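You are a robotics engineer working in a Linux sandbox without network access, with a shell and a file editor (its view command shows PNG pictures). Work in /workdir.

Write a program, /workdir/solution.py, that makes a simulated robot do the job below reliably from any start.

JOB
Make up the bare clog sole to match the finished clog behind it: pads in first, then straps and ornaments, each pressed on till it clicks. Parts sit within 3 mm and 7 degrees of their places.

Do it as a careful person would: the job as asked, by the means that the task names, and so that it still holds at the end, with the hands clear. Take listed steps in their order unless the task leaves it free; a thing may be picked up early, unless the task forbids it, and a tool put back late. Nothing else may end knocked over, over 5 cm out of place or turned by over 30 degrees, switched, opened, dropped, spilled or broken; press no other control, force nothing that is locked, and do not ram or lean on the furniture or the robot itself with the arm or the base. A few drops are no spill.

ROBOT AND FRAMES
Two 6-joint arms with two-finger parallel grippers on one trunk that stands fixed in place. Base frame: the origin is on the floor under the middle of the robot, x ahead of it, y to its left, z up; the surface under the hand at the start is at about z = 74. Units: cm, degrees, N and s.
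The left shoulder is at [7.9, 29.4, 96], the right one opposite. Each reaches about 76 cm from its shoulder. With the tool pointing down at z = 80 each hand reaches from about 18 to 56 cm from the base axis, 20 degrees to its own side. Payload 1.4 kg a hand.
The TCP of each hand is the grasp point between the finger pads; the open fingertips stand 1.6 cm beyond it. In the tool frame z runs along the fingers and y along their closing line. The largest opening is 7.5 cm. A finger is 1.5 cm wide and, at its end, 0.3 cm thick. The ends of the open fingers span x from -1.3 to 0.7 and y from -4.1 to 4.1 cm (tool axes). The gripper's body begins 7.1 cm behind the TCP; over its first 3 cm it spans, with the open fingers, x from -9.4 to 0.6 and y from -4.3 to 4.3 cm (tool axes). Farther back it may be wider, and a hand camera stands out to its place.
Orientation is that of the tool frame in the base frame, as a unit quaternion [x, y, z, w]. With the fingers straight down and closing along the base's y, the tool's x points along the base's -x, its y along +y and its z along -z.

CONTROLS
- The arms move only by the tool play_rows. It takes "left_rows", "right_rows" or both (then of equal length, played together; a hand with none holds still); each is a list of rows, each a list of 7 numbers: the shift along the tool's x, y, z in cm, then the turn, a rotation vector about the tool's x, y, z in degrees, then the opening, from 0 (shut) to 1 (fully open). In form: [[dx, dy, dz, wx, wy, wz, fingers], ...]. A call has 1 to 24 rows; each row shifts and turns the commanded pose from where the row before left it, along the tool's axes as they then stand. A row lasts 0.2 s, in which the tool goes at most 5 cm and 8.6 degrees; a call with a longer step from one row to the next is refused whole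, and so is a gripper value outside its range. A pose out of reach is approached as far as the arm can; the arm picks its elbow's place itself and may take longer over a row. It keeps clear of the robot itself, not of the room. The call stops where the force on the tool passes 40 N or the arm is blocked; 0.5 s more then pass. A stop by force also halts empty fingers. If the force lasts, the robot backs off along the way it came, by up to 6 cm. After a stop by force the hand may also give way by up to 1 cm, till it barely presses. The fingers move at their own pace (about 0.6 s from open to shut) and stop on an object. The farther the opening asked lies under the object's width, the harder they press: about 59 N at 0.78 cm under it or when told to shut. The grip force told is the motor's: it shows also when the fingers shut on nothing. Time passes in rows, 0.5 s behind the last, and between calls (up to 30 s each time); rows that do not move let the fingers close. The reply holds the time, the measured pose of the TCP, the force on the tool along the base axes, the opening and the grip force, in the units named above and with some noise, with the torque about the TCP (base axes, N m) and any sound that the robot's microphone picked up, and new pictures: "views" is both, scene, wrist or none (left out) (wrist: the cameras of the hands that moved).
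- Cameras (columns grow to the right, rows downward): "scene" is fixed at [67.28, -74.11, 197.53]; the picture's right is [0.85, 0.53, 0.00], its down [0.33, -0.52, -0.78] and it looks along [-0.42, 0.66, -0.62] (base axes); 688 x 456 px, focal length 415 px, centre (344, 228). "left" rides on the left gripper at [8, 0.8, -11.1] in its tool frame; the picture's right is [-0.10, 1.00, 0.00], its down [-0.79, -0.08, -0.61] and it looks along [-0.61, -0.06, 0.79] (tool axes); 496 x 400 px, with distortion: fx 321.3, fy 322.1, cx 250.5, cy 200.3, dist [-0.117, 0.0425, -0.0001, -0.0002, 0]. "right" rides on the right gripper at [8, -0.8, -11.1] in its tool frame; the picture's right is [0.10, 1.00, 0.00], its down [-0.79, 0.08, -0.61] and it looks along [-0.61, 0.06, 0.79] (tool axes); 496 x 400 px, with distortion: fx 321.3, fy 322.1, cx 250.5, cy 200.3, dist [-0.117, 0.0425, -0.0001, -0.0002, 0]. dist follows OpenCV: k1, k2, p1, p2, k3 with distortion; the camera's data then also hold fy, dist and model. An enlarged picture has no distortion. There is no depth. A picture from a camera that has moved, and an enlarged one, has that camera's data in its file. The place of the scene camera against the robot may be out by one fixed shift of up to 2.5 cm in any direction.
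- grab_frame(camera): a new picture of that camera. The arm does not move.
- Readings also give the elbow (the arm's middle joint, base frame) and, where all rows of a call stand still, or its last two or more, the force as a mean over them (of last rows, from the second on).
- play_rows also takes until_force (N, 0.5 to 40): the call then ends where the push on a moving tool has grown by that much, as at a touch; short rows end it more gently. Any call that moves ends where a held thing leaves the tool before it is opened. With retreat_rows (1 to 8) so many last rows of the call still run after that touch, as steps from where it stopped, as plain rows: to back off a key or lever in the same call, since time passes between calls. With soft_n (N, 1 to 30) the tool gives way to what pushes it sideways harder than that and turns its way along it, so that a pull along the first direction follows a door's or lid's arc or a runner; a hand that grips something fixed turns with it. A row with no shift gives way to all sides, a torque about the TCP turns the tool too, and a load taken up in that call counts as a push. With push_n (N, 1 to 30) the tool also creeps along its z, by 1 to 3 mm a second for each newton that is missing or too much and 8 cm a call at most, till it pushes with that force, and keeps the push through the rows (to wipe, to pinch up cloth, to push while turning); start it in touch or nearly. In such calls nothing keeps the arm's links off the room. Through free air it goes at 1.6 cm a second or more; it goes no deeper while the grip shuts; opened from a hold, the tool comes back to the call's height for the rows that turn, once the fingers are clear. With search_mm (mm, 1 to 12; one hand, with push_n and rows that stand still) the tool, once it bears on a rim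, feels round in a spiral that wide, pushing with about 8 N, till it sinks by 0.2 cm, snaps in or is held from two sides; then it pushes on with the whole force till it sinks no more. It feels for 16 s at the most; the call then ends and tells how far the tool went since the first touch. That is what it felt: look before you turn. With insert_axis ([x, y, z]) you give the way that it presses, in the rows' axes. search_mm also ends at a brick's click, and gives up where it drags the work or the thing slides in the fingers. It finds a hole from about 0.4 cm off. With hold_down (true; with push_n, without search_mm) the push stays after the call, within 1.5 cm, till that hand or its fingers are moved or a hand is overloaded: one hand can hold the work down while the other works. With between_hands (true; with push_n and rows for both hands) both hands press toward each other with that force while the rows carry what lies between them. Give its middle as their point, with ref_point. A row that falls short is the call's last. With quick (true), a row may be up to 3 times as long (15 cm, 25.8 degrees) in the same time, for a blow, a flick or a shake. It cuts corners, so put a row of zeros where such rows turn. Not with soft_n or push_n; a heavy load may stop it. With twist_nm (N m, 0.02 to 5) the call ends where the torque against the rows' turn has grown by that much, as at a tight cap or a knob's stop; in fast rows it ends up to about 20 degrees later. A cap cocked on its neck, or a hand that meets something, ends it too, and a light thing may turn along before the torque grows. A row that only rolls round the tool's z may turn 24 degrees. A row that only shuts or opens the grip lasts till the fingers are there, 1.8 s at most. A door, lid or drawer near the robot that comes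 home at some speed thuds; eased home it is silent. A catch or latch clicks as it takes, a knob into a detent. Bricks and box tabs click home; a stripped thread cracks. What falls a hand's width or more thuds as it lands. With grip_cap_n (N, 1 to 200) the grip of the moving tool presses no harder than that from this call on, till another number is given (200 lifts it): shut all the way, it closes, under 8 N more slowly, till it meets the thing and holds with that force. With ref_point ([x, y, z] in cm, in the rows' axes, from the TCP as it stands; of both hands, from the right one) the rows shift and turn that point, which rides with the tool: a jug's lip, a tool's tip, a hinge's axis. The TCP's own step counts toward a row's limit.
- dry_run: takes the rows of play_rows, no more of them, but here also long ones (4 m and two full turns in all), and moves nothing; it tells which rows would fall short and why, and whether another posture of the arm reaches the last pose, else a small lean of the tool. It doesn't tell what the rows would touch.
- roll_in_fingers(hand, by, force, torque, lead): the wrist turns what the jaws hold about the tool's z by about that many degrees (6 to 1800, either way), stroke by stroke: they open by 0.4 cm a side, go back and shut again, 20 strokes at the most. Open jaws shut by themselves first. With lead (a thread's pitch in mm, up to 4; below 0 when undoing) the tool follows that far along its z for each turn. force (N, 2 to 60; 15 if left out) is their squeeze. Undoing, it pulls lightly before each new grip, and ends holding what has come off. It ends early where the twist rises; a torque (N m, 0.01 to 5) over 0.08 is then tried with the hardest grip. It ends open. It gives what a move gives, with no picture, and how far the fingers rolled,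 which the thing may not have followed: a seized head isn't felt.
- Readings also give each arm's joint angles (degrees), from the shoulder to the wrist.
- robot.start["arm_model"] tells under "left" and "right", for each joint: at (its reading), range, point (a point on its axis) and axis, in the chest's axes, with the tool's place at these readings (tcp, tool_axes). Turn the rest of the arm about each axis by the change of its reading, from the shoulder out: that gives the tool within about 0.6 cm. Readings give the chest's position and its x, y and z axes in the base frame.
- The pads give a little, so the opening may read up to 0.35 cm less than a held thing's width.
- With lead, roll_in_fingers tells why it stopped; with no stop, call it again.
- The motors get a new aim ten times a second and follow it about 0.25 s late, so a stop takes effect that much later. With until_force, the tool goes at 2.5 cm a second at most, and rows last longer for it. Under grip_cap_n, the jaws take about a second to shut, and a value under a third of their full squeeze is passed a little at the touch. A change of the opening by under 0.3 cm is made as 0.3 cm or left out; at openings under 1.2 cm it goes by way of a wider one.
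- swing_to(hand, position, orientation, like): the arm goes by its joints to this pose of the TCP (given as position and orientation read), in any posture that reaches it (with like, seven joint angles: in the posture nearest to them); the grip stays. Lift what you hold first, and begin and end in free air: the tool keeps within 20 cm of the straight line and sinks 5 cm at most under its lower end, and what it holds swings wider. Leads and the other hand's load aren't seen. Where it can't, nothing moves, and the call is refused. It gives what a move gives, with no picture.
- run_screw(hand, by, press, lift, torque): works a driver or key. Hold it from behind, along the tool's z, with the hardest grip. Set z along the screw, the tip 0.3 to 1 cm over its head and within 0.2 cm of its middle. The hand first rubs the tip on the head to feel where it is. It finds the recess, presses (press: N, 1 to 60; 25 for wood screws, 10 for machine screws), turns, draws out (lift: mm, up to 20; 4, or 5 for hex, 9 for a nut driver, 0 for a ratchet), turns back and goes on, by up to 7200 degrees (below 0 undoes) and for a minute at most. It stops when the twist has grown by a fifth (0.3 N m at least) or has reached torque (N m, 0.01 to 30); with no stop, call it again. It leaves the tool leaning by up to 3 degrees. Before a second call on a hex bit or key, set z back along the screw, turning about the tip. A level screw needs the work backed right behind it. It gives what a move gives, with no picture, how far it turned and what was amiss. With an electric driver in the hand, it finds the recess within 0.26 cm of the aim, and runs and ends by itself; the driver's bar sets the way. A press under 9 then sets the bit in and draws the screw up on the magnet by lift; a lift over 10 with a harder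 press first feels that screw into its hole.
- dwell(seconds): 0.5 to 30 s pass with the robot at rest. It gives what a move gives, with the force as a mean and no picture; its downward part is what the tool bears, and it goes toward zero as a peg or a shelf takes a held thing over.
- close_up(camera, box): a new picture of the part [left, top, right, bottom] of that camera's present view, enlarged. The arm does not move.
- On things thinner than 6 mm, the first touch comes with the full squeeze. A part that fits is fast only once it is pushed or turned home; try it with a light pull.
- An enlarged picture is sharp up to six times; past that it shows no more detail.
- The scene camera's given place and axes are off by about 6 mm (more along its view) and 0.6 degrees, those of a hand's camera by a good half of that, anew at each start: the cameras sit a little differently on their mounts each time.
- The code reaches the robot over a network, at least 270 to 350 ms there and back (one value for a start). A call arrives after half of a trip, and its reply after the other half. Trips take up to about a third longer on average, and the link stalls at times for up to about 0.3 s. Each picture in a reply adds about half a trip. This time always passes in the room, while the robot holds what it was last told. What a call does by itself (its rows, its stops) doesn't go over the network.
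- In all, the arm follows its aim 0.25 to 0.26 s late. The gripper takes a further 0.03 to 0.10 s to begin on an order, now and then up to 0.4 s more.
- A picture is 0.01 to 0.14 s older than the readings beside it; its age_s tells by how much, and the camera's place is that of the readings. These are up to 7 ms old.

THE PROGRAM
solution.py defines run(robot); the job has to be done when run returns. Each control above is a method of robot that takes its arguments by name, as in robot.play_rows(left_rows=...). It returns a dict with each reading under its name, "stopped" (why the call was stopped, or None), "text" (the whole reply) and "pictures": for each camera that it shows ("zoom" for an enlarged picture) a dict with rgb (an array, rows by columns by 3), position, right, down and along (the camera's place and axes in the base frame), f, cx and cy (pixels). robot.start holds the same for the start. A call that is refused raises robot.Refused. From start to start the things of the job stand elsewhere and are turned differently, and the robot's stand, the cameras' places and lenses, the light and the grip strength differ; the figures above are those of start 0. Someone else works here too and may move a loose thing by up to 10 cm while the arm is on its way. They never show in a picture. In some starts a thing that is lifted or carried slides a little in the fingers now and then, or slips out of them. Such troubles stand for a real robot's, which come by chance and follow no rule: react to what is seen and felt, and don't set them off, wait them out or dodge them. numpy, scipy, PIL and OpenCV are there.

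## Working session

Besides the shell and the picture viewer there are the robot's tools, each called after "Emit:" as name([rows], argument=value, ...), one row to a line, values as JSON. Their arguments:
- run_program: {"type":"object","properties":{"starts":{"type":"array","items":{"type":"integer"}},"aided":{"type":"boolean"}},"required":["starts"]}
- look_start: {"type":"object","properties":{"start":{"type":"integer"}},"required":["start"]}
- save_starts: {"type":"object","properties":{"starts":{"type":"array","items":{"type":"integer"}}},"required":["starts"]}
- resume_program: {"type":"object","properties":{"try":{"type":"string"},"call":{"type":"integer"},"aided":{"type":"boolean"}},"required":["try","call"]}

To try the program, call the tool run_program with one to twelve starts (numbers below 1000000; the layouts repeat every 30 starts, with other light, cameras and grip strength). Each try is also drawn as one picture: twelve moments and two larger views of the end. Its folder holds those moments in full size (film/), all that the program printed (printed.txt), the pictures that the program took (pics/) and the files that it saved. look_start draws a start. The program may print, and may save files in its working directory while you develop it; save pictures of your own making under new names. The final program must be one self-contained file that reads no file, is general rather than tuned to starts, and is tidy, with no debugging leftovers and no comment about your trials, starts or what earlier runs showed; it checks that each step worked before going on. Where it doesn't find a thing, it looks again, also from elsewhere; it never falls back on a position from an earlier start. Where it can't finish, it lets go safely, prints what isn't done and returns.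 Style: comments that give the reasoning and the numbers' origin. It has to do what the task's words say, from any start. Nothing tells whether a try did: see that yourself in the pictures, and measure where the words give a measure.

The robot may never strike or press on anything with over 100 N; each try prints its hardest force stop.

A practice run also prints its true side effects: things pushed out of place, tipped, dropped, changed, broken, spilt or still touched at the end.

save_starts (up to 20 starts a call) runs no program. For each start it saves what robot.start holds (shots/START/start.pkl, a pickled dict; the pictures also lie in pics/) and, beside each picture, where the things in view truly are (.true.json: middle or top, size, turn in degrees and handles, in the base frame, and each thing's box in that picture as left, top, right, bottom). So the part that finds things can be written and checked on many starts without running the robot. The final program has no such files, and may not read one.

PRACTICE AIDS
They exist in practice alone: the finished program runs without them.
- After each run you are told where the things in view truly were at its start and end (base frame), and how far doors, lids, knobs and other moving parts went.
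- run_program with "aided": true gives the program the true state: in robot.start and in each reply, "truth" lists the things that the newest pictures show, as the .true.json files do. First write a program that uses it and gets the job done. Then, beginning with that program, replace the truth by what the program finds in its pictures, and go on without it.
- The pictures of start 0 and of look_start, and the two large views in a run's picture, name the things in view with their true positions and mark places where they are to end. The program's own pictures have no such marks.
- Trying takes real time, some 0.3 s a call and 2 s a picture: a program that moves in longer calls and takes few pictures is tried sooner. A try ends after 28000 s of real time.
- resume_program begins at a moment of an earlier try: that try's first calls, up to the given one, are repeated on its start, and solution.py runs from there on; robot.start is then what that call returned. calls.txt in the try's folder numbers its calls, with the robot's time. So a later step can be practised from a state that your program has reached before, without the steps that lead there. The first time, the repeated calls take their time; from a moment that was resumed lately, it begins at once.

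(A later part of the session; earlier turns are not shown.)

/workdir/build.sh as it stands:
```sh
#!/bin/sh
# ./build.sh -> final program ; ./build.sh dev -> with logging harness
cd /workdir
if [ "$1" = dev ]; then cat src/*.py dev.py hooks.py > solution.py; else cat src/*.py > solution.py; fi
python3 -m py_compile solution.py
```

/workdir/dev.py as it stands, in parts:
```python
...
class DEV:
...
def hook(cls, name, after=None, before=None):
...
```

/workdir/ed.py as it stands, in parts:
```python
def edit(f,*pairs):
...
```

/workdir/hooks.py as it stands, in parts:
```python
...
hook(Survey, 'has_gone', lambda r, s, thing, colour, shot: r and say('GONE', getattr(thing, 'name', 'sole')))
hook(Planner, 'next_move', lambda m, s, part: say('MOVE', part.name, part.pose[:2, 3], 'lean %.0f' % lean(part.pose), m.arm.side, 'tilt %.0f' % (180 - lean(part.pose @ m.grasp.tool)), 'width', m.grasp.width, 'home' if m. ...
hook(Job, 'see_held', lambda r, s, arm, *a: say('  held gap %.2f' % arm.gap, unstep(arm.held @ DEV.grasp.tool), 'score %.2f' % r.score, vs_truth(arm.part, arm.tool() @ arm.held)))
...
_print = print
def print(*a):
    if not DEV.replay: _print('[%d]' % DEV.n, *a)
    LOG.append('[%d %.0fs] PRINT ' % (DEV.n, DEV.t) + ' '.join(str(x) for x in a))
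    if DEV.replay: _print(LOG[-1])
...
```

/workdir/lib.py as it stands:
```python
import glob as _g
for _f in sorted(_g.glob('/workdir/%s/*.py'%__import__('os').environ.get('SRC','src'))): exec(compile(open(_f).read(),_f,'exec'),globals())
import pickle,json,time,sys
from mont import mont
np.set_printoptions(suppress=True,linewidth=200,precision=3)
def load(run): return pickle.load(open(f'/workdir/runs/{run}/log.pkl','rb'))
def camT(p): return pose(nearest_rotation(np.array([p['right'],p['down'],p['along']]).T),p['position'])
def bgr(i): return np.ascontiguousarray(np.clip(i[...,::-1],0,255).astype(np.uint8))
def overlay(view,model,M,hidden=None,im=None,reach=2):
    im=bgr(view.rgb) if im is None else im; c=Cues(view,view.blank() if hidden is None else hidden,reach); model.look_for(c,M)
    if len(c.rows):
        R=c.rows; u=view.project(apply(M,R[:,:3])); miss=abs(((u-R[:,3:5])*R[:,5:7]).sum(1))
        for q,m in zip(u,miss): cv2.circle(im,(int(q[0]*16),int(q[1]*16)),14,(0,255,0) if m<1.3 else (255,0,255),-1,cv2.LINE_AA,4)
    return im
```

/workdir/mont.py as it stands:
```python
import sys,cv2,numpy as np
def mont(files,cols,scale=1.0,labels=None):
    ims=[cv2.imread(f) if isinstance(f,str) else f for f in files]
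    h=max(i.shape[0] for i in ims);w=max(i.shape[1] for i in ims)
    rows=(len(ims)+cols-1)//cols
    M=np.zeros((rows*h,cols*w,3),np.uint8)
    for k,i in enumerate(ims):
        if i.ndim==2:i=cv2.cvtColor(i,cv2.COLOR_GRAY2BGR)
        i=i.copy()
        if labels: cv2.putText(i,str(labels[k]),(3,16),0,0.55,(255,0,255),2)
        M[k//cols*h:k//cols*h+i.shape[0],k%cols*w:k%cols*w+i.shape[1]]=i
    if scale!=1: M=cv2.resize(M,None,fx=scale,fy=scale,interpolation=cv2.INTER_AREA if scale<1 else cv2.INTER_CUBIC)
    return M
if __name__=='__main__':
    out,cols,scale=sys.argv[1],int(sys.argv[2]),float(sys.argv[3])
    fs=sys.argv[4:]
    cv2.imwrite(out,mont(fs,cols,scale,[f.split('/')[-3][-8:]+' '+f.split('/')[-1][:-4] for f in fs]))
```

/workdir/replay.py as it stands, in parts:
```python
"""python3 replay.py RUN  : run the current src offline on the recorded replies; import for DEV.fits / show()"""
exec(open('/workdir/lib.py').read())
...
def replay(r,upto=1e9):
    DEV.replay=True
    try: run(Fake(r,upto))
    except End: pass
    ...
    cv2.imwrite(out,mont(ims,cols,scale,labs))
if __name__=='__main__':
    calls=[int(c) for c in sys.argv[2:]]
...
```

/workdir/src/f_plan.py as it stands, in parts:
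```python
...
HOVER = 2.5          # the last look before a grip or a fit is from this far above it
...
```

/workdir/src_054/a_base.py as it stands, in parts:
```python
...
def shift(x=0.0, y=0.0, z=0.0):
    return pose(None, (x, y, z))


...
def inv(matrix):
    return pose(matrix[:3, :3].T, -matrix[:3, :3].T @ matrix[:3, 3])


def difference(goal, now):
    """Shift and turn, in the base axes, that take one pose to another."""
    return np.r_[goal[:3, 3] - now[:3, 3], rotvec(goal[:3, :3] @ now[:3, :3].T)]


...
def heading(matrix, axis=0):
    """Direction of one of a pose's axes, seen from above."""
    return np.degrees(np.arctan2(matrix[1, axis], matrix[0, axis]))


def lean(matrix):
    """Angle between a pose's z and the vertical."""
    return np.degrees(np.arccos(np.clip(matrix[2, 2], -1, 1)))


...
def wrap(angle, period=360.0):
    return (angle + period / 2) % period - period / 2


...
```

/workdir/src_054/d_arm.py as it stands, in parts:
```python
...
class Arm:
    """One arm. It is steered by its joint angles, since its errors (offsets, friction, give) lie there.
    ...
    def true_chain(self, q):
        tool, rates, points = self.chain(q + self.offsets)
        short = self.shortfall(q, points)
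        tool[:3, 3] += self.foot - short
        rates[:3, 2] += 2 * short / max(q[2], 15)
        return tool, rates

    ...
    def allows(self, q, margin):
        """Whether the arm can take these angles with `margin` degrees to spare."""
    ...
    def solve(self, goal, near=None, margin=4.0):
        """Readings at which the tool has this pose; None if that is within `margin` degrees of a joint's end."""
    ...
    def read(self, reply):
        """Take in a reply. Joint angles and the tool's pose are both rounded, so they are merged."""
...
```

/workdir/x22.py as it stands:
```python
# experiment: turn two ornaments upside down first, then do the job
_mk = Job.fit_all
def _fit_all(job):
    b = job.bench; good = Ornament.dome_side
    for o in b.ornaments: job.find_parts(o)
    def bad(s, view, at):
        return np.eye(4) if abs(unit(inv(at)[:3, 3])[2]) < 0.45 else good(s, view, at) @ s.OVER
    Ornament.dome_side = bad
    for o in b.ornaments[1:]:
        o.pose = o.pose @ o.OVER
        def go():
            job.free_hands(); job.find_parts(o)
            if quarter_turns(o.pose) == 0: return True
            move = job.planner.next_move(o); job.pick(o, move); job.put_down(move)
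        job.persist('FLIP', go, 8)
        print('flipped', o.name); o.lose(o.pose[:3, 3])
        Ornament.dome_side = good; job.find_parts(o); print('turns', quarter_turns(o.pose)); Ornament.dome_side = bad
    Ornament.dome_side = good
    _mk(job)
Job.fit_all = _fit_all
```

```bash
cd /workdir && grep -n -v "    off" runs/054_start3/log.txt | grep -B10 -A8 "out of reach" | cut -c1-170 | head -30; grep -h "IN .*ornament" runs/054_start3*/log.txt; sed -n 1,215p src/d_arm.py
```

```text
242:[674 1047s] MEASURE yellow strap [-0.01  0.03 -0.01  0.52  0.12  0.02] score 0.95 n 290 off 0.01
243:[674 1047s] MEASURE red strap [-0.01  0.01  0.    0.13  0.16  0.27] score 0.96 n 390 off 0.01
244:[674 1047s] MEASURE blue strap [ 0.   -0.03  0.   -0.42 -0.11 -0.23] score 0.97 n 359 off 0.02
245:[674 1047s] MOVE brass ornament [36.05 12.11] lean 180 right tilt 47 width 1.7 carry to [36.07 -0.12] lean 99
246:[678 1063s]   confirm brass ornament [36.16 12.51 75.02] lean 179 vs truth [ 0.52 -0.25  0.24] yaw 78.0/-60.0 tilt 180
247:[681 1068s]   confirm brass ornament [35.98 12.32 75.07] lean 179 vs truth [ 0.38 -0.23  0.17] yaw 78.1/-60.0 tilt 180
248:[688 1076s]   touch_down True load 3.8 
249:[688 1076s]   felt z 75.04 seen 75.02
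250:[701 1092s]   settle True steps 13 [ 0.03  0.01  0.    0.12 -0.02  0.01]
251:[702 1094s]   gripped gap 1.54 of 1.70
252:[703 1095s] PRINT The brass ornament: it is out of reach.
253:[707 1107s] find_sole [50.52 17.65 77.41] -82.3
254:[722 1133s]   touch_down True load 3.1 
255:[722 1133s]   let go, load 3.1 gap 1.52
256:[729 1150s]   sole [50.48 17.54 77.45] -82.3 score 0.99 vs truth [ 0.59 -0.27  0.05] yaw -82.3/-83.0 tilt 0
257:[732 1156s]   sole [50.53 17.48 77.46] -82.5 score 1.00 vs truth [ 0.63 -0.32  0.06] yaw -82.5/-83.0 tilt 0
258:[733 1156s] MEASURE yellow strap [-0.01  0.03 -0.01  0.58  0.19  0.03] score 0.95 n 294 off 0.01
259:[733 1156s] MEASURE red strap [-0.01  0.01 -0.    0.16  0.25  0.3 ] score 0.97 n 395 off 0.01
260:[733 1156s] MEASURE blue strap [-0.   -0.02  0.01 -0.32 -0.03 -0.2 ] score 0.98 n 362 off 0.02
[874 1383s] IN brass ornament True steps 9
[1053 1690s] IN flower ornament True steps 10
[1121 1785s] IN brass ornament True steps 23
[963 1552s] IN brass ornament True steps 16
[1135 1821s] IN flower ornament True steps 9
[1187 1898s] IN brass ornament True steps 10
# ----------------------------------------------------------------------------- the arms

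FULL_OPENING = 7.5
TIP = 1.6                          # the fingertips stand this far beyond the TCP
JOINTS = [0, 1, 3, 4, 5, 6]        # the third of the seven listed joints never moves
# Measured by pressing on the bench and by slow sweeps to and fro: a joint's stiffness (N m per
# degree), its backlash behind the reading, and how far its command must lead before it moves.
STIFFNESS = np.radians([80, 80, 80, 10, 10, 10])
BACKLASH = np.array([0.14, 0.03, 0.01, 0.04, 0.09, 0.06])
DEAD_BAND = np.array([0.27, 0.68, 0.42, 0.38, 0.5, 0.4]) + BACKLASH
NIMBLE = np.array([0.3, 0.3, 0.35, 1, 1, 1])      # how freely each joint is used for small steps
CAMERA_AT = (8.7, 0, -12)          # the middle of the camera's case, in the tool's frame
TOUCH = 3.0                        # in free air, friction alone reads as up to 2 N of downward force
UP = np.array([0, 0, 1.0])
DOWN = turn(y=180)                 # the tool pointing down, its camera towards the robot


class Block:
    """A box that is only ever in the way."""

    def __init__(self, place, low, high):
        self.pose, self.boxes = place, [(np.array(low), np.array(high))]
        corners = np.array([(high[0], high[1]), (low[0], high[1]), (low[0], low[1]), (high[0], low[1])])
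        self.paint = Solid.prism(corners, [(low[2], 1), (high[2], 1)]).paint


def moved_balls(place, balls):
    return np.c_[apply(place, balls[:, :3]), balls[:, 3]]


def gap_between(thing, balls):
    """The least gap between a thing's boxes and balls (x, y, z, radius in the base frame)."""
    points, gap = apply(inv(thing.pose), balls[:, :3]), np.inf
    for low, high in thing.boxes:
        out = np.maximum(low - points, points - high)
        gap = min(gap, (np.linalg.norm(np.maximum(out, 0), axis=1) + np.minimum(out.max(1), 0) - balls[:, 3]).min())
    return gap


class Fingers:
    """The two fingers, in the tool's frame."""

    # Height, front, back and thickness of a finger's sections, from its outline in the hand camera.
    SECTIONS = ((TIP, 0.6, -0.8, 0.24), (-1.23, 0.62, -2.66, 0.74), (-6.0, 0.63, -5.77, 2.7))

    def __init__(self, gap):
        inner = gap / 2 + 0.025
        self.solids = [Solid([[(front, side * inner, z), (front, side * (inner + thick), z),
                               (back, side * (inner + min(thick, 0.3)), z), (back, side * inner, z)]
                              for z, front, back, thick in self.SECTIONS]) for side in (-1, 1)]
        box = np.array([(1, 1), (-1, 1), (-1, -1), (1, -1)]) * (5.2, max(inner + 3.3, 4.8)) + (-4.3, 0)
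        self.body = Solid.prism(box, [(-9, 1), (-5.5, 1)])
        # Balls (x, y, z, radius) that cover the fingers, the gripper's body and the camera on its stalk.
        balls = []
        for z in (1.3, 0.6, -0.3, -1.3, -2.8, -4.4, -6.0):
            back = np.interp(-z, [-TIP, 1.23, 6], [-0.8, -3.0, -8.0])
            thick = np.interp(-z, [-TIP, 1.23, 6], [0.5, 0.8, 2.7])
            balls += [(x, side * (inner + thick / 2), z, thick / 2)
                      for side in (-1, 1) for x in np.linspace(back + thick / 2, 0.6 - thick / 2, 3)]
        balls += [(x, y, -8.6, 1.6) for x in (-7.8, -4.4, -1) for y in (-2.9, 0, 2.9)]
        balls += [(-4.4, 0, z, 4.0) for z in (-12, -16, -20)]
        self.balls = np.array(balls + [(*CAMERA_AT, 1.7), (5.5, 0, -13.5, 1.5), (2, 0, -14, 1.5)])

    @classmethod
    def lowest(cls, tool):
        """Where the shut fingers' ends touch a level surface: at their middle, or at a corner if the tool leans."""
        corners = apply(tool, [(x, 0, TIP) for x in cls.SECTIONS[0][1:3]])
        share = np.clip(0.5 + (corners[1, 2] - corners[0, 2]) / 0.2, 0, 1)
        return share * corners[0] + (1 - share) * corners[1]

    def look_for(self, cues, seen_at):
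        others = cues.hidden
        cues.hidden = cv2.dilate(self.body.paint(cues.view, seen_at, cues.view.blank()), np.ones((41, 41)))
        for solid in self.solids:
            cues.outline(solid, seen_at, "finger")
        cues.hidden = others

    def paint(self, view, seen_at, mask):
        for solid in self.solids + [self.body]:
            solid.paint(view, seen_at, mask)
        return mask


def told_camera(picture):
    axes = np.transpose([picture[axis] for axis in ("right", "down", "along")])
    return pose(nearest_rotation(axes), picture["position"])


class Shot:
    """A hand camera's picture together with the state of the arm that took it."""

    def __init__(self, arm, picture):
        self.arm, self.view = arm, View(picture)
        self.joints, self.fingers = arm.q, Fingers(max(arm.gap, 0.0))
        self.part, self.held = arm.part, arm.held

    @property
    def camera(self):
        return self.arm.tool(self.joints) @ self.arm.mount

    def hidden(self, others=(), margin=3):
        """Mask of what the hand covers, and of what other things (thing, pose in the base frame) cover."""
        mask, to_camera = self.fingers.paint(self.view, inv(self.arm.mount), self.view.blank()), inv(self.camera)
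        if self.part:
            self.part.paint(self.view, inv(self.arm.mount) @ self.held, mask)
        for thing, place in others:
            if apply(to_camera, place[:3, 3])[2] > 6:
                thing.paint(self.view, to_camera @ place, mask)
        return cv2.dilate(mask, np.ones((2 * margin + 1,) * 2))

    def sight(self, frame=np.eye(4), others=()):
        return self.view, self.hidden(others), frame


class Arm:
    """One arm. It is steered by its joint angles, since its errors (offsets, friction, give) lie there.

    `q` are the angles as read and `aim` as commanded. Poses are true ones: they include the offsets
    of the joints and of the arm's foot, and the camera's mount, that calibration finds.
    """

    # The robot keeps its hands 2.2 cm from the plate that the arms stand on, whatever their opening.
    # Both shapes are fitted to where dry_run says that rows would fall short.
    PLATE, HAND = Block(np.eye(4), (-20, -42, 80.4), (14.4, 42, 85.4)), Fingers(3.0).balls

    def __init__(self, robot, side):
        self.robot, self.side = robot, side
        start = robot.start
        model = start["arm_model"][side]
        chest = pose(np.transpose(start["chest axes"]), start["chest position"])
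        self.zero, self.range = np.array(model["at"])[JOINTS], np.array(model["range"])[JOINTS]
        self.points = apply(chest, np.array(model["point"])[JOINTS])
        self.axes = unit(np.array(model["axis"])[JOINTS] @ chest[:3, :3].T)
        self.flange = chest @ pose(nearest_rotation(np.transpose(model["tool_axes"])), model["tcp"])
        self.offsets, self.foot, self.bias = np.zeros(6), np.zeros(3), np.zeros(6)
        self.q = self.aim = self.zero
        self.opening = FULL_OPENING
        self.part, self.held = None, None       # what it holds, and that part's pose in the tool's frame
        self.grip_gap = 0.0                     # the fingers' gap when they had shut on it
        self.clicked = self.popped = self.stopped = self.adrift = False
        self.strain = 0.0                       # by how many degrees a command leads its joint, at the most
        self.read(start)
        self.aim = self.first = self.q
        self.given_mount = self.mount = inv(self.chain(self.q)[0]) @ told_camera(start["pictures"][side])

    def chain(self, angles):
        """The tool's pose, its shift and turn (base axes) for a degree of each joint, and a point on each axis."""
        matrix, place, points, axes = np.eye(3), np.zeros(3), [], []
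        for point, axis, angle in zip(self.points, self.axes, angles - self.zero):
            points.append(matrix @ point + place)
            axes.append(matrix @ axis)
            matrix = matrix @ rot(axis * angle)
            place = points[-1] - matrix @ point
        tool = pose(matrix, place) @ self.flange
        return tool, np.c_[np.radians(np.cross(axes, tool[:3, 3] - points)), axes].T, points

    def shortfall(self, q, points):
        """How much less far the wrist truly is from the shoulder than the angles say, as a vector.

        The foot's offset is made up at the elbow, which works the less the straighter that is. The
        factor is fitted to sightings of the sole with the elbow between 20 and 130 degrees.
        """
        outward = unit(points[3] - points[1])
        return 216 * (self.foot @ outward / max(q[2], 15)) ** 2 * outward

    def bend(self, q):
        """The elbow's angle, less what the shortfall takes from its hold on the reach. At 0 the arm is stretched."""
        return q[2] - 510 * np.linalg.norm(self.shortfall(q, self.chain(q)[2])) / max(q[2], 15)

    def true_chain(self, q):
        tool, rates, points = self.chain(q + self.offsets)
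        short = self.shortfall(q, points)
        tool[:3, 3] += self.foot - short
        rates[:3, 2] += 2 * short / max(q[2], 15)
        return tool, rates

    def correct(self, values):
        """Take on six joint offsets, a step of the camera's mount, and how far off the TCP was read at the start."""
        self.offsets, self.mount = values[:6], self.given_mount @ step(values[6:12])
        self.foot = values[12:] + (self.chain(self.first)[0] - self.chain(self.first + self.offsets)[0])[:3, 3]

    def allows(self, q, margin):
        """Whether the arm can take these angles with `margin` degrees to spare."""
        tool, _, points = self.chain(q)
        upper, camera = unit(points[2] - points[1]), apply(tool, CAMERA_AT) - points[1]
        # The wrist's end stop, a degree past its range, goes by its true angle. That includes half of what
        # the elbow makes up for the foot's offset: for links of 26.4 cm, 124 a cm over the elbow's angle.
        wrist = q[3] + self.offsets[3] + 124 * self.foot @ unit(points[3] - points[1]) / max(q[2], 15)
        # Near its full stretch the elbow can't steer the tool any more. Folded up, it brings the
        # camera to the upper arm, and the robot halts when their middles are 5 cm apart.
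        return ((q > self.range[:, 0] + margin).all() and (q < self.range[:, 1] - margin).all()
                and wrist < self.range[3, 1] + 1 - margin and self.bend(q) > 16 + 2.5 * margin and q[2] < 166 - margin
                and np.linalg.norm(camera - upper * np.clip(camera @ upper, -6, 26)) > 6.3 + margin / 3
                and gap_between(self.PLATE, moved_balls(tool, self.HAND)) > 2.4 + margin / 4)

    def tool(self, q=None):
        return self.true_chain(self.q if q is None else q)[0]

    def bearing(self, point):
        return np.degrees(np.arctan2(point[1] - self.points[0, 1], point[0] - self.points[0, 0]))

    def solve(self, goal, near=None, margin=4.0):
        """Readings at which the tool has this pose; None if that is within `margin` degrees of a joint's end."""
        if near is None:
            bearing = self.bearing(goal[:3, 3])
            near = (bearing * self.axes[0, 2], 35, 80, 55, 90, wrap(heading(goal, 1) - 90 - bearing))
        q, weights = np.array(near), np.array([1, 1, 1, 0.3, 0.3, 0.3])
        for _ in range(14):
            tool, rates = self.true_chain(q)
            miss, rates = difference(goal, tool) * weights, rates * weights[:, None]
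            if np.linalg.norm(miss) < 0.002:
                return q if self.allows(q, margin) else None
            change = np.linalg.solve(rates.T @ rates + 1e-5 * np.eye(6), rates.T @ miss)
            q = q + change * min(1, 25 / np.abs(change).max())
        return None
```

```bash
cd /workdir && cat > t102.py <<'E'
exec(open('replay.py').read().split("if __name__")[0])
exec(open('x22.py').read())
import io, contextlib
def _pd(s, move):
    arm = move.arm; allows = arm.allows; arm.allows = lambda q, m: True
    for nm, tool in (('plan', move.to @ move.grasp.tool), ('real', move.to @ inv(arm.held))):
        q = arm.solve(tool, None, 1); q2 = arm.solve(shift(z=HOVER) @ tool, None, 1); q3 = arm.solve(shift(z=HOVER) @ tool, q, 1) if q is not None else None
        _print(DEV.n, arm.part.name, nm, 'tilt %.0f' % (180 - lean(tool)), q, q2, q3, [m for m in (0, 1, 2, 3, 4, 6) if q2 is not None and allows(q2, m)], file=sys.stderr)
    del arm.allows
hook(Job, 'put_down', before=_pd)
with contextlib.redirect_stdout(io.StringIO()): replay(sys.argv[1], int(sys.argv[2]))
_print(DEV.job.arms[0].range.T)
E
(SRC=src_054 python3 t102.py 054_start308 702 2>&1 | tail -12) & (SRC=src_054 python3 t102.py 054_start3 705 2>&1 | tail -6); wait
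```

```text
400 round pad plan tilt 30 [ 39.85  40.21 105.46   7.53  81.33 -13.12] [ 39.85  36.66 104.61  11.92  81.33 -13.12] [ 39.85  36.66 104.62  11.92  81.33 -13.12] [0, 1, 2, 3, 4, 6]
400 round pad real tilt 31 [ 39.66  39.78 106.55   5.86  80.78 -12.93] [ 39.66  36.19 105.73  10.28  80.78 -12.93] [ 39.66  36.19 105.73  10.28  80.78 -12.93] [0, 1, 2, 3, 4, 6]
703 brass ornament plan tilt 34 [ 61.08  73.07  51.89  75.33 120.05 -49.66] [ 61.08 106.44 -22.49 116.34 120.05 -49.66] [ 61.08  69.94  52.27  78.07 120.05 -49.66] []
703 brass ornament real tilt 34 [ 61.1   73.13  51.8   75.4  120.08 -49.63] [ 61.1  106.41 -22.4  116.32 120.08 -49.63] [ 61.1   70.    52.19  78.14 120.08 -49.63] []
[[-148.  -88.    2.  -88.    2. -118.]
 [ 173.  118.  175.   88.  178.  118.]]
559 red strap plan tilt 37 [ 40.06  47.15 110.59  45.12 117.41 -44.02] [ 40.06  42.79 110.91  49.17 117.41 -44.02] [ 40.06  42.79 110.91  49.16 117.41 -44.02] [0, 1, 2, 3, 4, 6]
559 red strap real tilt 37 [ 39.59  48.36 108.8   46.99 116.46 -44.47] [ 39.59  44.04 109.17  50.93 116.46 -44.46] [ 39.59  44.04 109.17  50.93 116.45 -44.47] [0, 1, 2, 3, 4, 6]
628 blue strap plan tilt 0 [ 16.48  21.52 134.45  21.45  89.99 -73.91] [ 16.47  16.7  133.05  27.69  89.99 -73.92] [ 16.47  16.7  133.05  27.69  89.99 -73.92] [0, 1, 2, 3, 4, 6]
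628 blue strap real tilt 2 [ 15.39  21.11 134.56  21.43  88.28 -73.88] [ 15.39  16.3  133.12  27.69  88.28 -73.88] [ 15.39  16.3  133.12  27.69  88.28 -73.89] [0, 1, 2, 3, 4, 6]
661 blue strap plan tilt 38 [ 53.01  66.19  67.61  61.26 123.74 -56.09] [ 53.01 114.99 -38.84 118.91 123.74 -56.08] [ 53.01  62.94  67.89  64.23 123.74 -56.08] []
661 blue strap real tilt 38 [ 53.04 117.34 -36.65 115.42 123.52 -55.95] [ 53.04 114.43 -37.03 118.71 123.52 -55.95] [ 53.04 114.44 -37.04 118.71 123.52 -55.95] []
665 blue strap plan tilt 47 [ 36.03  37.73 119.83 -25.96  92.77   9.37] [ 36.03  33.29 119.49 -21.17  92.77   9.37] [ 36.03  33.29 119.49 -21.17  92.77   9.37] [0, 1, 2, 3, 4, 6]
665 blue strap real tilt 47 [ 36.03  37.73 119.83 -25.96  92.77   9.37] [ 36.03  33.29 119.49 -21.17  92.77   9.37] [ 36.03  33.29 119.49 -21.17  92.77   9.37] [0, 1, 2, 3, 4, 6]
699 blue strap plan tilt 38 [ 53.01  66.19  67.61  61.26 123.74 -56.09] [ 53.01 114.99 -38.84 118.91 123.74 -56.08] [ 53.01  62.94  67.89  64.23 123.74 -56.08] []
699 blue strap real tilt 38 [ 52.89 116.87 -36.34 115.59 122.99 -56.12] [ 52.89 113.93 -36.65 118.83 122.99 -56.12] [ 52.89 113.94 -36.67 118.84 122.99 -56.12] []
[[-148.  -88.    2.  -88.    2. -118.]
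 [ 173.  118.  175.   88.  178.  118.]]
```

```bash
cd /workdir && cat > t103.py <<'E'
from lib import *
class R: start = pickle.load(open('shots/0/start.pkl','rb'))
rng = np.random.default_rng(0)
def solve2(self, goal, near=None, margin=4.0, lo=25, n=14):
    if near is None:
        bearing = self.bearing(goal[:3, 3])
        near = (bearing * self.axes[0, 2], 35, 80, 55, 90, wrap(heading(goal, 1) - 90 - bearing))
    q, weights = np.array(near), np.array([1, 1, 1, 0.3, 0.3, 0.3])
    for i in range(n):
        tool, rates = self.true_chain(q)
        miss, rates = difference(goal, tool) * weights, rates * weights[:, None]
        if np.linalg.norm(miss) < 0.002:
            return q if self.allows(q, margin) else None
        change = np.linalg.solve(rates.T @ rates + 1e-5 * np.eye(6), rates.T @ miss)
        q = q + change * min(1, 25 / np.abs(change).max())
        q[2] = max(q[2], lo)
for side in ('left', 'right'):
    arm = Arm(R, side); arm.foot = np.array([.3, -.2, .3]); G = []
    while len(G) < 1500:
        q = rng.uniform([-100, -10, 20, -88, 30, -118], [100, 100, 166, 88, 150, 118]); t = arm.tool(q)
        if 73 < t[2, 3] < 100 and t[0, 3] > 15 and lean(t) > 122 and arm.allows(q, 4): G.append((q, t))
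    for nm, f in [('now', Arm.solve)] + [((lo, n), lambda a, t, lo=lo, n=n: solve2(a, t, lo=lo, n=n)) for lo in (10, 15, 18) for n in (14, 20)]:
        t0 = time.time(); r = [f(arm, t) for q, t in G]
        print(side, nm, 'none', sum(x is None for x in r), 'other', sum(x is not None and abs(x - q).max() > 1 for x, (q, t) in zip(r, G)), '%.1fs' % (time.time() - t0))
E
python3 t103.py
```

```text
left now none 0 other 0 2.0s
left (10, 14) none 0 other 0 2.0s
left (10, 20) none 0 other 0 1.9s
left (15, 14) none 0 other 0 1.9s
left (15, 20) none 0 other 0 1.9s
left (18, 14) none 0 other 0 1.9s
left (18, 20) none 0 other 0 1.9s
right now none 438 other 0 2.6s
right (10, 14) none 431 other 0 2.6s
right (10, 20) none 428 other 0 2.6s
right (15, 14) none 424 other 0 2.5s
right (15, 20) none 415 other 0 2.5s
right (18, 14) none 439 other 0 2.5s
right (18, 20) none 439 other 0 2.5s
```

```bash
cd /workdir && python3 - <<'E'
from ed import edit
edit('src/d_arm.py',
("""            bearing = self.bearing(goal[:3, 3])
            near = (bearing * self.axes[0, 2], 35, 80, 55, 90, wrap(heading(goal, 1) - 90 - bearing))
""","""            bearing, sense = self.bearing(goal[:3, 3]), self.axes[0, 2]      # the two arms are mirror images
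            near = (sense * bearing, 35, 80, 55, 90, sense * wrap(bearing + 90 - heading(goal, 1)))
"""))
E
sed -i "s/for lo in (10, 15, 18) for n in (14, 20)/for lo in () for n in ()/" t103.py; python3 t103.py; sed -n 215,425p src/d_arm.py
```

```text
left now none 0 other 0 1.9s
right now none 0 other 0 1.9s
        return None

    def read(self, reply):
        """Take in a reply. Joint angles and the tool's pose are both rounded, so they are merged."""
        side = self.side
        q = np.array(reply[side + "_joint angles"])[JOINTS]
        told = pose(Rotation.from_quat(reply[side + "_orientation"]).as_matrix(), reply[side + "_position"])
        tool, rates, _ = self.chain(q)
        weights = 0.05 / np.array([0.012, 0.012, 0.012, 0.06, 0.06, 0.06])
        rates, miss = rates * weights[:, None], difference(told, tool) * weights
        q = q + np.linalg.solve(rates.T @ rates + np.eye(6), rates.T @ miss)
        self.q = np.clip(self.q, q - BACKLASH, q + BACKLASH)
        self.gap = reply[side + "_grip_width"]
        self.load = reply[side + "_wrist_force"][2]        # how hard the tool bears down
        self.listen(reply)

    def listen(self, reply):
        """A catch snaps as it takes, and pops as it lets go."""
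        heard = str(reply.get("heard"))
        self.clicked |= "snap" in heard or "click" in heard
        self.popped |= "pop" in heard
        return reply

    def play(self, aims, opening=None, **options):
        """Command these joint angles, a row each; gives the last reply."""
        self.opening = self.opening if opening is None else float(np.clip(opening, 0, FULL_OPENING))
        aims = list(aims)
        while aims:
            rows, last = [], self.aim
            while aims and len(rows) < 24:
                share = 1.0
                while True:      # a row may go 5 cm and 8.6 degrees
                    aim = last + share * (aims[0] - last)
                    row = unstep(inv(self.chain(last)[0]) @ self.chain(aim)[0])
                    if np.linalg.norm(row[:3]) < 4.8 and np.linalg.norm(row[3:]) < 8.4:
                        break
                    share *= 0.7
                if share == 1.0:
                    aims.pop(0)
                rows.append([*map(float, row), self.opening / FULL_OPENING])
                last = aim
            reply = self.robot.play_rows(**{self.side + "_rows": rows}, **options)
            self.aim = last
            self.read(reply)
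            self.stopped = reply["stopped"] or "out of reach" in reply["text"]
            # After a stop the robot puts its command where the tool is. At its limits it may also shift
            # the command without a word; then the lead that is reckoned here is more than the load explains.
            self.strain = np.abs(self.aim - self.q - self.bias).max()
            self.adrift = self.strain > 4 + 0.8 * abs(self.load)
            if self.stopped or self.adrift:
                self.aim, self.bias = self.q, np.zeros(6)
            if self.stopped:
                aims = []
            if self.part and self.gap < 0.5 * self.grip_gap:
                self.part.lose(self.tool()[:3, 3])
                self.part = None
                raise Setback("it slipped out of the fingers")
        return reply

    def lead(self):
        """Where each command lies in its joint's dead band, from -1 to 1."""
        return np.clip((self.aim - self.q - self.bias) / DEAD_BAND, -1, 1)

    def follow(self, path, opening=None, fine=False):
        """Go through these angles, each command leading by the joint's dead band.

        Left at the edge of their bands, shoulder and elbow may break loose later and sink a stretched
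        arm by 2 cm. So their commands end inside, unless it is a `fine` move and more is to come.
        """
        start, lead, aims = self.q, self.lead(), []
        for before, q in zip([start] + path, path):
            lead = np.clip(lead + (q - before) / 0.06, -1, 1)
            aims.append(q + self.bias + lead * DEAD_BAND)
        self.play(aims if fine else aims + [aims[-1], aims[-1] - lead * DEAD_BAND * (0, 0.8, 0.8, 0, 0, 0)], opening)
        if fine and not self.stopped:
            # A joint that has moved shows where the middle of its dead band lies in this posture.
            moved = (np.abs(self.q - start) > 0.2) & (np.abs(lead) == 1)
            self.bias = self.bias + 0.3 * moved * np.clip(path[-1] - self.q, -1.5, 1.5)

    def line(self, goal, pace):
        """Readings along the straight way to a pose, `pace` cm apart; None if a part of it is out of reach."""
        here, q, path = self.tool(), self.q, []
        way = unstep(inv(here) @ goal)
        count = int(np.ceil(max(np.linalg.norm(way[:3]) / pace, np.linalg.norm(way[3:]) / (3 * pace), 1)))
        for i in range(count):
            q = self.solve(here @ step(way * (i + 1) / count), q, margin=1.0)
            if q is None:
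                return None
            path.append(q)
        return path

    def glide(self, goal, pace=1.0, fine=True):
        path = self.line(goal, pace)
        if path is None:
            raise Setback("a straight move is out of reach")
        self.follow(path, fine=fine)

    def nudge(self, goal, force=0.0):
        """A small step of the command towards a pose, and so much more force downwards.

        While it moves, the arm wavers by about a millimetre, which a stretched elbow turns into several.
        So the steps are short, and the nimble wrist does more of them than the sticky shoulder, at the
        price of a degree or so of lean. A joint that has to move also takes up a third of its dead band.
        """
        tool, rates = self.true_chain(self.q)
        miss, weights = difference(goal, tool), 1 / np.array([0.03, 0.03, 0.03, 0.3, 0.3, 0.15])
        for part, most in ((miss[:2], 0.15), (miss[2:3], 0.15), (miss[3:], 1.0)):
            part *= min(0.7, most / (np.linalg.norm(part) + 1e-9))
        weighted = rates * weights[:, None]
        change = np.linalg.solve(weighted.T @ weighted + np.diag(1 / NIMBLE ** 2), weighted.T @ (weights * miss))
        needed = np.abs(change) * np.linalg.norm(rates[:3], axis=0) > 0.03
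        change += needed * (np.sign(change) - self.lead()) * DEAD_BAND / 3
        self.play([self.aim + change + self.push_lead(tool[:3, 3], force * -UP)])

    def relax(self):
        """Bring the commands well inside the dead bands, so that nothing jumps when the fingers shut or open."""
        rest = self.q + self.bias + 0.6 * self.lead() * DEAD_BAND
        self.play([self.aim + (rest - self.aim) * share for share in (0.4, 0.7, 1, 1)])

    def settle_at(self, goal):
        """Come to rest within 2 mm of a pose and 1 mm of its height (1.7 mm if it is hard); tells whether it did."""
        relaxed = False
        for tolerance in np.linspace(0.08, 0.17, 50):
            miss = difference(goal, self.tool())
            there = abs(miss[2]) < tolerance and np.linalg.norm(miss[:2]) < 0.2
            if there and relaxed or self.load > 3 * TOUCH:
                return there
            relaxed = there
            self.relax() if there else self.nudge(goal)
        return False

    def touch_down(self, farthest):
        """Go straight down till the tool bears on something; tells whether it did within so many cm."""
        start, fell = self.tool(), np.inf
        for _ in range(40):
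            sunk = start[2, 3] - self.tool()[2, 3]
            if self.load > TOUCH and fell < 0.07 or self.clicked or sunk > farthest:
                break
            self.nudge(shift(z=-sunk - 0.3) @ start)
            fell = start[2, 3] - self.tool()[2, 3] - sunk
        return self.load > TOUCH

    def press(self, point, hardest):
        """Bear down on a point, 3 N harder at a time, till it clicks; then ease off.

        The robot gives up once its command leads by 15 cm or 20 degrees, which a leaning tool at full
        stretch reaches at 20 N. So the last of the force is given a little along the fingers, which
        loads the wrist less; at a quarter of the downward force it doesn't slide the sole.
        """
        base = self.aim
        down, along = (self.push_lead(point, way) for way in (-UP, self.tool()[:3, 2] * (1, 1, 0)))
        for force in range(3, hardest + 1, 3):
            lead = force * down + 0.7 * max(force - 10, 0) * along
            ahead = difference(self.tool(base + lead), self.tool())
            if self.clicked or np.linalg.norm(ahead[:3]) > 14.5 or np.linalg.norm(ahead[3:]) > 19.5:
                break
            self.play([base + lead] * 2)
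            if self.stopped or self.adrift:
                return
        self.relax()

    def push_lead(self, point, force):
        """How far the commands must lead for the tool to bear on a point with just this force."""
        tool, rates = self.true_chain(self.q)
        moment = np.cross(point - tool[:3, 3], force) / 100
        return (np.degrees(rates[:3]).T @ force / 100 + rates[3:].T @ moment) / STIFFNESS

    def set_fingers(self, opening):
        self.play([self.aim] * 5, opening)      # they take 0.6 s, and may start 0.4 s late

    def shoot(self):
        """A picture at rest. Without the two still rows it may show the end of the move before."""
        return Shot(self, self.play([self.aim] * 2, views="wrist")["pictures"][self.side])

    def zoom(self, shot, point, width):
        """An enlarged picture, `width` cm across, around a point that `shot` shows."""
        seen = apply(inv(shot.camera), point)
        size = shot.view.size * np.clip(width * shot.view.focal[0] / seen[2] / shot.view.size[0], 0.2, 1)
        corner = np.clip(shot.view.project(seen) - size / 2, 0, shot.view.size - size)
        box = [int(k) for k in (*corner, *(corner + size))]
        return Shot(self, self.listen(self.robot.close_up(camera=self.side, box=box))["pictures"]["zoom"])


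def calibrate(arms, sightings, finger_fits):
    """Fit each arm's offsets and its camera's mount; returns the sole's pose and the worst miss.

    Every sighting (shot, fit) shows the same level sole of known height. The spreads are those of the
    robot's description: a wrist some degrees off, a camera some millimetres and half a degree, and
    the fingertips some millimetres.
    """
    spread = np.repeat([0.8, 2.5, 0.35, 0.4, 0.45], 3)
    noise = np.array([0.05, 0.05, 0.05, 0.17, 0.17, 0.12])
    first = sightings[-1][0].camera @ sightings[-1][1].pose

    def misses(x):
        for arm, values in zip(arms, x[3:].reshape(len(arms), -1) * spread):
            arm.correct(values)
        sole = shift(x[0], x[1], BENCH_Z + SOLE_HEIGHT) @ turn(z=x[2])
        out = [unstep(inv(sole) @ shot.camera @ fit.pose) / noise for shot, fit in sightings]
        # The fingers' outline ties the camera to the fingertips much better than it tells a turn.
        out += [unstep(shift(z=-TIP) @ arm.mount @ fit.pose @ shift(z=TIP)) / (0.015, 0.015, 0.015, 0.5, 0.5, 0.3)
                for arm, fit in finger_fits]
        return np.concatenate(out + [x[3:]])

    result = least_squares(misses, np.r_[first[:2, 3], heading(first), np.zeros(len(spread) * len(arms))],
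                           loss="soft_l1", f_scale=2.0, max_nfev=25)
    left = misses(result.x)[:6 * len(sightings)].reshape(-1, 6) * noise
    x, y, yaw = result.x[:3]
    return shift(x, y, BENCH_Z + SOLE_HEIGHT) @ turn(z=yaw), np.linalg.norm(left[:, :3], axis=1).max()
```

```bash
cd /workdir && cp -r src src_055 && ./build.sh dev && cat x22.py >> solution.py && awk 'length>120' src/*.py | wc -l
```

```text
0
```

Emit:
run_program(starts=[319,5], aided=true)

```text
start 319: the program ran to its end; ended at 2377 s after 1406 calls; force stops 0; side effects: none; picture: runs/055_start319/film.png
truly, at the start (base frame, cm): bare clog sole middle [53.9, 8.4, 75.7], turned -86.0 degrees; round clog pad middle [51.4, -9.2, 74.4], turned -116.0 degrees; long clog pad middle [65.2, 3.1, 74.4], turned -80.0 degrees; yellow clog strap middle [61.7, 26.2, 76.2], turned -94.0 degrees; brass ornament middle [42.1, 3.2, 74.4], turned -84.0 degrees; red clog strap middle [61.4, 39.3, 76.8], turned -81.0 degrees; flower ornament middle [41.6, -7.5, 74.4], turned -78.0 degrees; blue clog strap middle [42.9, 21.1, 77.4], turned -125.0 degrees; brass ornament middle [45.2, -12.1, 74.4], turned -122.0 degrees; knob rose middle [54.3, -42.0, 74.4], turned -90.0 degrees
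truly, at the end (base frame, cm): bare clog sole middle [53.3, 8.3, 75.7], turned -89.0 degrees; round clog pad middle [53.2, 16.3, 77.2], turned 91.0 degrees; long clog pad middle [53.5, 3.1, 77.2], turned -89.0 degrees; yellow clog strap middle [53.7, -0.3, 78.6], turned -90.0 degrees; brass ornament middle [53.2, 7.3, 83.1], turned -72.0 degrees; red clog strap middle [53.5, 3.5, 79.2], turned -90.0 degrees; flower ornament middle [53.5, 3.5, 81.9], turned -29.0 degrees; blue clog strap middle [53.2, 7.3, 79.8], turned -89.0 degrees; brass ornament middle [53.7, -0.3, 80.8], turned 179.0 degrees; knob rose middle [54.3, -42.0, 74.4], turned -90.0 degrees; keyhole shield middle [53.8, -48.0, 74.4], turned -90.0 degrees; latch follower middle [54.3, -54.2, 75.1], turned -90.0 degrees; red tape gun middle [55.7, 54.2, 76.9], turned 5.0 degrees; latch bolt middle [60.4, -49.3, 74.9], turned -90.0 degrees
truly, parts that move: small brown carton right bottom flap turns from 90 (shut) to 0 (open) degrees: -0 at the start, -0 to -0 on the way, -0 at the end; small brown carton back wall turns from 90 (shut) to 0 (open) degrees: 178 at the start, 178 to 178 on the way, 178 at the end; small brown carton back bottom flap turns from 90 (shut) to 0 (open) degrees: 0 at the start, 0 to 0 on the way, 0 at the end; small brown carton right wall turns from 90 (shut) to 0 (open) degrees: 2 at the start, 2 to 2 on the way, 2 at the end; small brown carton back top flap turns from 90 (shut) to 0 (open) degrees: 0 at the start, 0 to 0 on the way, 0 at the end
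[137] flipped brass ornament
[141] turns 2
[187] FLIP: it was not where it had been seen.
[282] flipped flower ornament
[286] turns 2
[442] The long pad: it didn't go into its hole.
[1038] The flower ornament: it was not where it had been seen.
[1054] The flower ornament: it lay another way round than it had seemed to.
[1069] The flower ornament: it was not where it had been seen.
[1085] The flower ornament: it lay another way round than it had seemed to.
[1100] The flower ornament: it was not where it had been seen.
[1116] The flower ornament: it lay another way round than it had seemed to.
[1131] The flower ornament: it was not where it had been seen.
[1147] The flower ornament: it lay another way round than it had seemed to.
[1406] The clog is made up.
[1406] cpu 159

start 5: the program ran to its end; ended at 1367 s after 854 calls; force stops 0; side effects: none; picture: runs/055_start5/film.png
truly, at the start (base frame, cm): bare clog sole middle [33.5, 7.1, 75.7], turned -100.0 degrees; round clog pad middle [39.4, -16.9, 74.4], turned -47.0 degrees; long clog pad middle [30.1, -15.8, 74.4], turned -89.0 degrees; yellow clog strap middle [38.6, 27.3, 75.0], turned 106.0 degrees; red clog strap middle [41.5, 33.9, 76.8], turned -86.0 degrees; blue clog strap middle [22.3, 26.5, 77.4], turned -80.0 degrees; finished clog middle [57.8, 5.5, 82.8], turned -90.0 degrees; knob rose middle [34.3, -47.0, 74.4], turned -90.0 degrees; pattern riser middle [57.8, 5.5, 76.0], turned -90.0 degrees; snib slide middle [52.0, -48.7, 75.0], turned -90.0 degrees; latch bolt middle [40.4, -54.3, 74.9], turned -90.0 degrees; dead bolt middle [46.3, -55.8, 75.2], turned -90.0 degrees; thumb nut middle [57.8, -50.0, 74.6], turned -90.0 degrees
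truly, at the end (base frame, cm): bare clog sole middle [33.4, 7.0, 75.7], turned -100.0 degrees; long clog pad middle [32.7, 1.8, 77.2], turned -100.0 degrees; yellow clog strap middle [32.2, -1.5, 78.6], turned 80.0 degrees; brass ornament middle [33.1, 6.1, 83.1], turned -115.0 degrees; red clog strap middle [32.7, 2.3, 79.2], turned -100.0 degrees; flower ornament middle [32.7, 2.3, 81.9], turned -40.0 degrees; blue clog strap middle [33.1, 6.1, 79.8], turned -100.0 degrees; brass ornament middle [32.2, -1.5, 80.8], turned 177.0 degrees; knob rose middle [34.3, -47.0, 74.4], turned -90.0 degrees; red tape gun middle [35.7, 49.2, 76.9], turned 5.0 degrees; keyhole shield middle [33.8, -53.0, 74.4], turned -90.0 degrees; latch follower middle [34.3, -59.2, 75.1], turned -90.0 degrees; latch bolt middle [40.4, -54.3, 74.9], turned -90.0 degrees; dead bolt middle [46.3, -55.8, 75.2], turned -90.0 degrees; snib slide middle [52.0, -48.7, 75.0], turned -90.0 degrees; small brown carton back bottom flap middle [23.7, 73.0, 75.1], turned to 0.0 degrees (shut 90.0, open 0.0)
truly, parts that move: small brown carton back bottom flap turns from 90 (shut) to 0 (open) degrees: 0 at the start, 0 to 0 on the way, 0 at the end; small brown carton back wall turns from 90 (shut) to 0 (open) degrees: 178 at the start, 178 to 178 on the way, 178 at the end; small brown carton back top flap turns from 90 (shut) to 0 (open) degrees: 0 at the start, 0 to 0 on the way, 0 at the end; small brown carton right bottom flap turns from 90 (shut) to 0 (open) degrees: -0 at the start, -0 to -0 on the way, -0 at the end; small brown carton right wall turns from 90 (shut) to 0 (open) degrees: 2 at the start, 2 to 2 on the way, 2 at the end; small brown carton right top flap turns from 90 (shut) to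 0 (open) degrees: -0 at the start, -0 to -0 on the way, -0 at the end
[72] FLIP: it was not where it had been seen.
[79] flipped brass ornament
[82] turns 0
[210] flipped flower ornament
[214] turns 2
[854] The clog is made up.
[854] cpu 54
```

```bash
cd /workdir; diff -r src src_055 && grep -v "    off" runs/055_start319/log.txt | awk -F'[[ ]' '$2>=1015 && $2<=1260' | grep -v -E "MEASURE|  sole|TEXT" | cut -c1-160 | head -70; echo; grep -v "    off" runs/055_start5/log.txt | awk -F'[[ ]' '$2>=40 && $2<=84' | cut -c1-160
```

```text
[1021 1628s]   touch_down True load 3.1 
[1021 1628s]   let go, load 3.1 gap 2.61
[1031 1649s] MOVE flower ornament [40.15 23.91] lean 90 right tilt 47 width 2.7 carry to [40. -8.] lean 24
[1035 1666s]   confirm flower ornament [40.05 24.62 75.41] lean 90 vs truth [0.11 0.96 0.19] yaw -90.3/180.0 tilt 90
[1038 1670s]   confirm flower ornament [40.22 24.41 75.59] REJECTED
[1038 1670s] PRINT The flower ornament: it was not where it had been seen.
[1042 1685s] find_sole [53.52  8.99 77.37] -89.5
[1051 1702s]   confirm flower ornament [39.73 23.12 75.38] lean 90 vs truth [-0.2   0.62  0.14] yaw 89.6/180.0 tilt 90
[1051 1702s] MOVE flower ornament [39.9  23.17] lean 90 left tilt 47 width 2.7 carry to [44. 20.] lean 24
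[1054 1715s]   confirm flower ornament [39.64 23.24 75.53] lean 90 vs truth [-0.23  0.57  0.11] yaw -90.4/180.0 tilt 90
[1054 1715s] PRINT The flower ornament: it lay another way round than it had seemed to.
[1056 1722s] find_sole [53.52  8.91 77.36] -89.5
[1062 1734s] MOVE flower ornament [39.87 24.02] lean 90 right tilt 47 width 2.7 carry to [40. -8.] lean 24
[1066 1751s]   confirm flower ornament [40.01 24.37 75.54] lean 90 vs truth [0.08 0.85 0.27] yaw -90.0/180.0 tilt 90
[1069 1756s]   confirm flower ornament [40.18 24.3  75.67] REJECTED
[1069 1756s] PRINT The flower ornament: it was not where it had been seen.
[1073 1770s] find_sole [53.55  9.   77.37] -89.5
[1082 1788s]   confirm flower ornament [39.76 23.13 75.38] lean 90 vs truth [-0.14  0.62  0.15] yaw 89.6/180.0 tilt 90
[1082 1788s] MOVE flower ornament [39.96 23.17] lean 90 left tilt 47 width 2.7 carry to [44. 20.] lean 24
[1085 1800s]   confirm flower ornament [39.66 23.31 75.54] lean 90 vs truth [-0.22  0.57  0.1 ] yaw -90.4/180.0 tilt 90
[1085 1800s] PRINT The flower ornament: it lay another way round than it had seemed to.
[1087 1808s] find_sole [53.52  8.92 77.38] -89.5
[1093 1819s] MOVE flower ornament [39.88 24.02] lean 90 right tilt 47 width 2.7 carry to [40. -8.] lean 24
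[1097 1837s]   confirm flower ornament [40.05 24.34 75.53] lean 90 vs truth [0.11 0.82 0.26] yaw -90.2/180.0 tilt 90
[1100 1841s]   confirm flower ornament [40.21 24.27 75.66] REJECTED
[1100 1841s] PRINT The flower ornament: it was not where it had been seen.
[1104 1856s] find_sole [53.6   9.03 77.37] -89.4
[1113 1873s]   confirm flower ornament [39.74 23.12 75.38] lean 90 vs truth [-0.17  0.62  0.15] yaw 89.5/180.0 tilt 90
[1113 1873s] MOVE flower ornament [39.93 23.17] lean 90 left tilt 47 width 2.7 carry to [44. 24.] lean 24
[1116 1886s]   confirm flower ornament [39.64 23.27 75.54] lean 90 vs truth [-0.24  0.57  0.12] yaw -90.3/180.0 tilt 90
[1116 1886s] PRINT The flower ornament: it lay another way round than it had seemed to.
[1118 1893s] find_sole [53.53  8.89 77.37] -89.4
[1124 1905s] MOVE flower ornament [39.86 24.02] lean 90 right tilt 47 width 2.7 carry to [40. -8.] lean 24
[1128 1922s]   confirm flower ornament [40.03 24.46 75.54] lean 90 vs truth [0.1  0.82 0.27] yaw -90.0/180.0 tilt 90
[1131 1927s]   confirm flower ornament [40.2  24.27 75.67] REJECTED
[1131 1927s] PRINT The flower ornament: it was not where it had been seen.
[1135 1941s] find_sole [53.58  9.02 77.38] -89.4
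[1144 1959s]   confirm flower ornament [39.75 23.13 75.38] lean 90 vs truth [-0.16  0.62  0.14] yaw 89.5/180.0 tilt 90
[1144 1959s] MOVE flower ornament [39.94 23.17] lean 90 left tilt 47 width 2.7 carry to [44. 24.] lean 24
[1147 1971s]   confirm flower ornament [39.65 23.31 75.53] lean 90 vs truth [-0.24  0.59  0.11] yaw -90.4/180.0 tilt 90
[1147 1971s] PRINT The flower ornament: it lay another way round than it had seemed to.
[1149 1978s] find_sole [53.56  8.9  77.39] -89.6
[1155 1990s] MOVE flower ornament [39.87 24.04] lean 90 left tilt 0 width 2.7 carry to [44. 16.] lean 90
[1159 2006s]   confirm flower ornament [39.74 23.92 75.54] lean 90 vs truth [-0.15  0.44  0.31] yaw -90.6/180.0 tilt 90
[1162 2010s]   confirm flower ornament [39.68 23.72 75.75] lean 90 vs truth [-0.16  0.31  0.35] yaw -90.8/180.0 tilt 90
[1175 2026s]   touch_down True load 4.0 
[1175 2026s]   felt z 75.39 seen 75.75
[1185 2038s]   settle True steps 10 [-0.12 -0.07 -0.08 -0.22  0.61 -0.29]
[1186 2040s]   gripped gap 2.71 of 2.70
[1198 2062s]   touch_down True load 3.4 
[1198 2062s]   let go, load 3.4 gap 2.71
[1208 2082s] MOVE flower ornament [43.85 16.05] lean 90 left tilt 47 width 2.7 carry to [44. 12.] lean 24
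[1211 2092s]   confirm flower ornament [43.96 15.89 75.39] lean 90 vs truth [-0.01  0.51  0.03] yaw 120.0/30.0 tilt 90
[1214 2097s]   confirm flower ornament [43.92 15.78 75.44] lean 90 vs truth [-0.05  0.36  0.07] yaw 119.9/30.0 tilt 90
[1225 2110s]   touch_down True load 3.6 
[1225 2110s]   felt z 75.43 seen 75.47
[1237 2124s]   settle True steps 12 [ 0.04 -0.05  0.06 -0.13 -0.03  0.  ]
[1238 2126s]   gripped gap 2.67 of 2.70
[1251 2149s]   touch_down True load 3.5 
[1251 2149s]   let go, load 3.5 gap 2.67

[43 97s] PATTERN [58.53  5.85 80.95] -90.3 [('bra', 'blu', 0.0), ('bra', 'yel', 0.0), ('flo', 'red', -30.0)]
[47 108s]   confirm long pad [ 39.74 -16.88  74.02] REJECTED
[48 108s]   confirm round pad [ 39.55 -16.53  73.92] lean 0 vs truth [ 0.25  0.08 -0.34] yaw 134.0/-47.0 tilt 0
[51 113s]   confirm long pad [ 30.14 -15.74  73.92] lean 1 vs truth [ 0.16 -0.19 -0.29] yaw 90.1/-89.0 tilt 0
[52 113s]   confirm brass ornament [21.3   4.86 74.03] lean 0 vs truth [ 0.03  0.06 -0.16] yaw 16.3/-118.0 tilt 0
[53 113s]   confirm brass ornament [22.81 -8.03 74.02] lean 0 vs truth [ 0.07  0.04 -0.08] yaw 0.7/177.0 tilt 0
[54 113s]   confirm flower ornament [ 24.31 -15.92  74.03] lean 0 vs truth [0.08 0.15 0.07] yaw 3.1/-87.0 tilt 0
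[61 128s]   confirm yellow strap [37.69 30.03 74.95] lean 91 vs truth [-0.21  0.56 -0.23] yaw 112.0/106.0 tilt 90
[62 128s]   confirm red strap [41.21 34.41 73.91] lean 0 vs truth [-0.24  0.54 -0.2 ] yaw 94.0/-86.0 tilt 0
[65 134s]   confirm blue strap [21.98 26.89 73.97] lean 0 vs truth [-0.18  0.26 -0.32] yaw 100.8/-80.0 tilt 0
[65 134s] MOVE brass ornament [22.87 -8.16] lean 180 left tilt 47 width 1.7 carry to [44.   11.86] lean 99
[69 146s]   confirm brass ornament [22.83 -8.73 74.94] lean 179 vs truth [ 0.07 -0.36  0.23] yaw -89.0/177.0 tilt 0
[72 151s]   confirm brass ornament [22.87 -8.55 75.08] REJECTED
[72 151s] PRINT FLIP: it was not where it had been seen.
[75 159s] find_sole [33.6   7.42 77.36] -99.7
[79 168s]   confirm brass ornament [22.59 -0.91 73.99] lean 0 vs truth [-0.19  0.17 -0.15] yaw 19.7/175.0 tilt 0
[79 168s] PRINT flipped brass ornament
[82 172s]   confirm brass ornament [22.66 -0.79 73.98] lean 0 vs truth [-0.12  0.23 -0.21] yaw 18.8/175.0 tilt 0
[82 172s] PRINT turns 0
[82 172s] MOVE flower ornament [ 24.39 -15.95] lean 180 right tilt 0 width 2.7 carry to [ 24. -16.] lean 180
```

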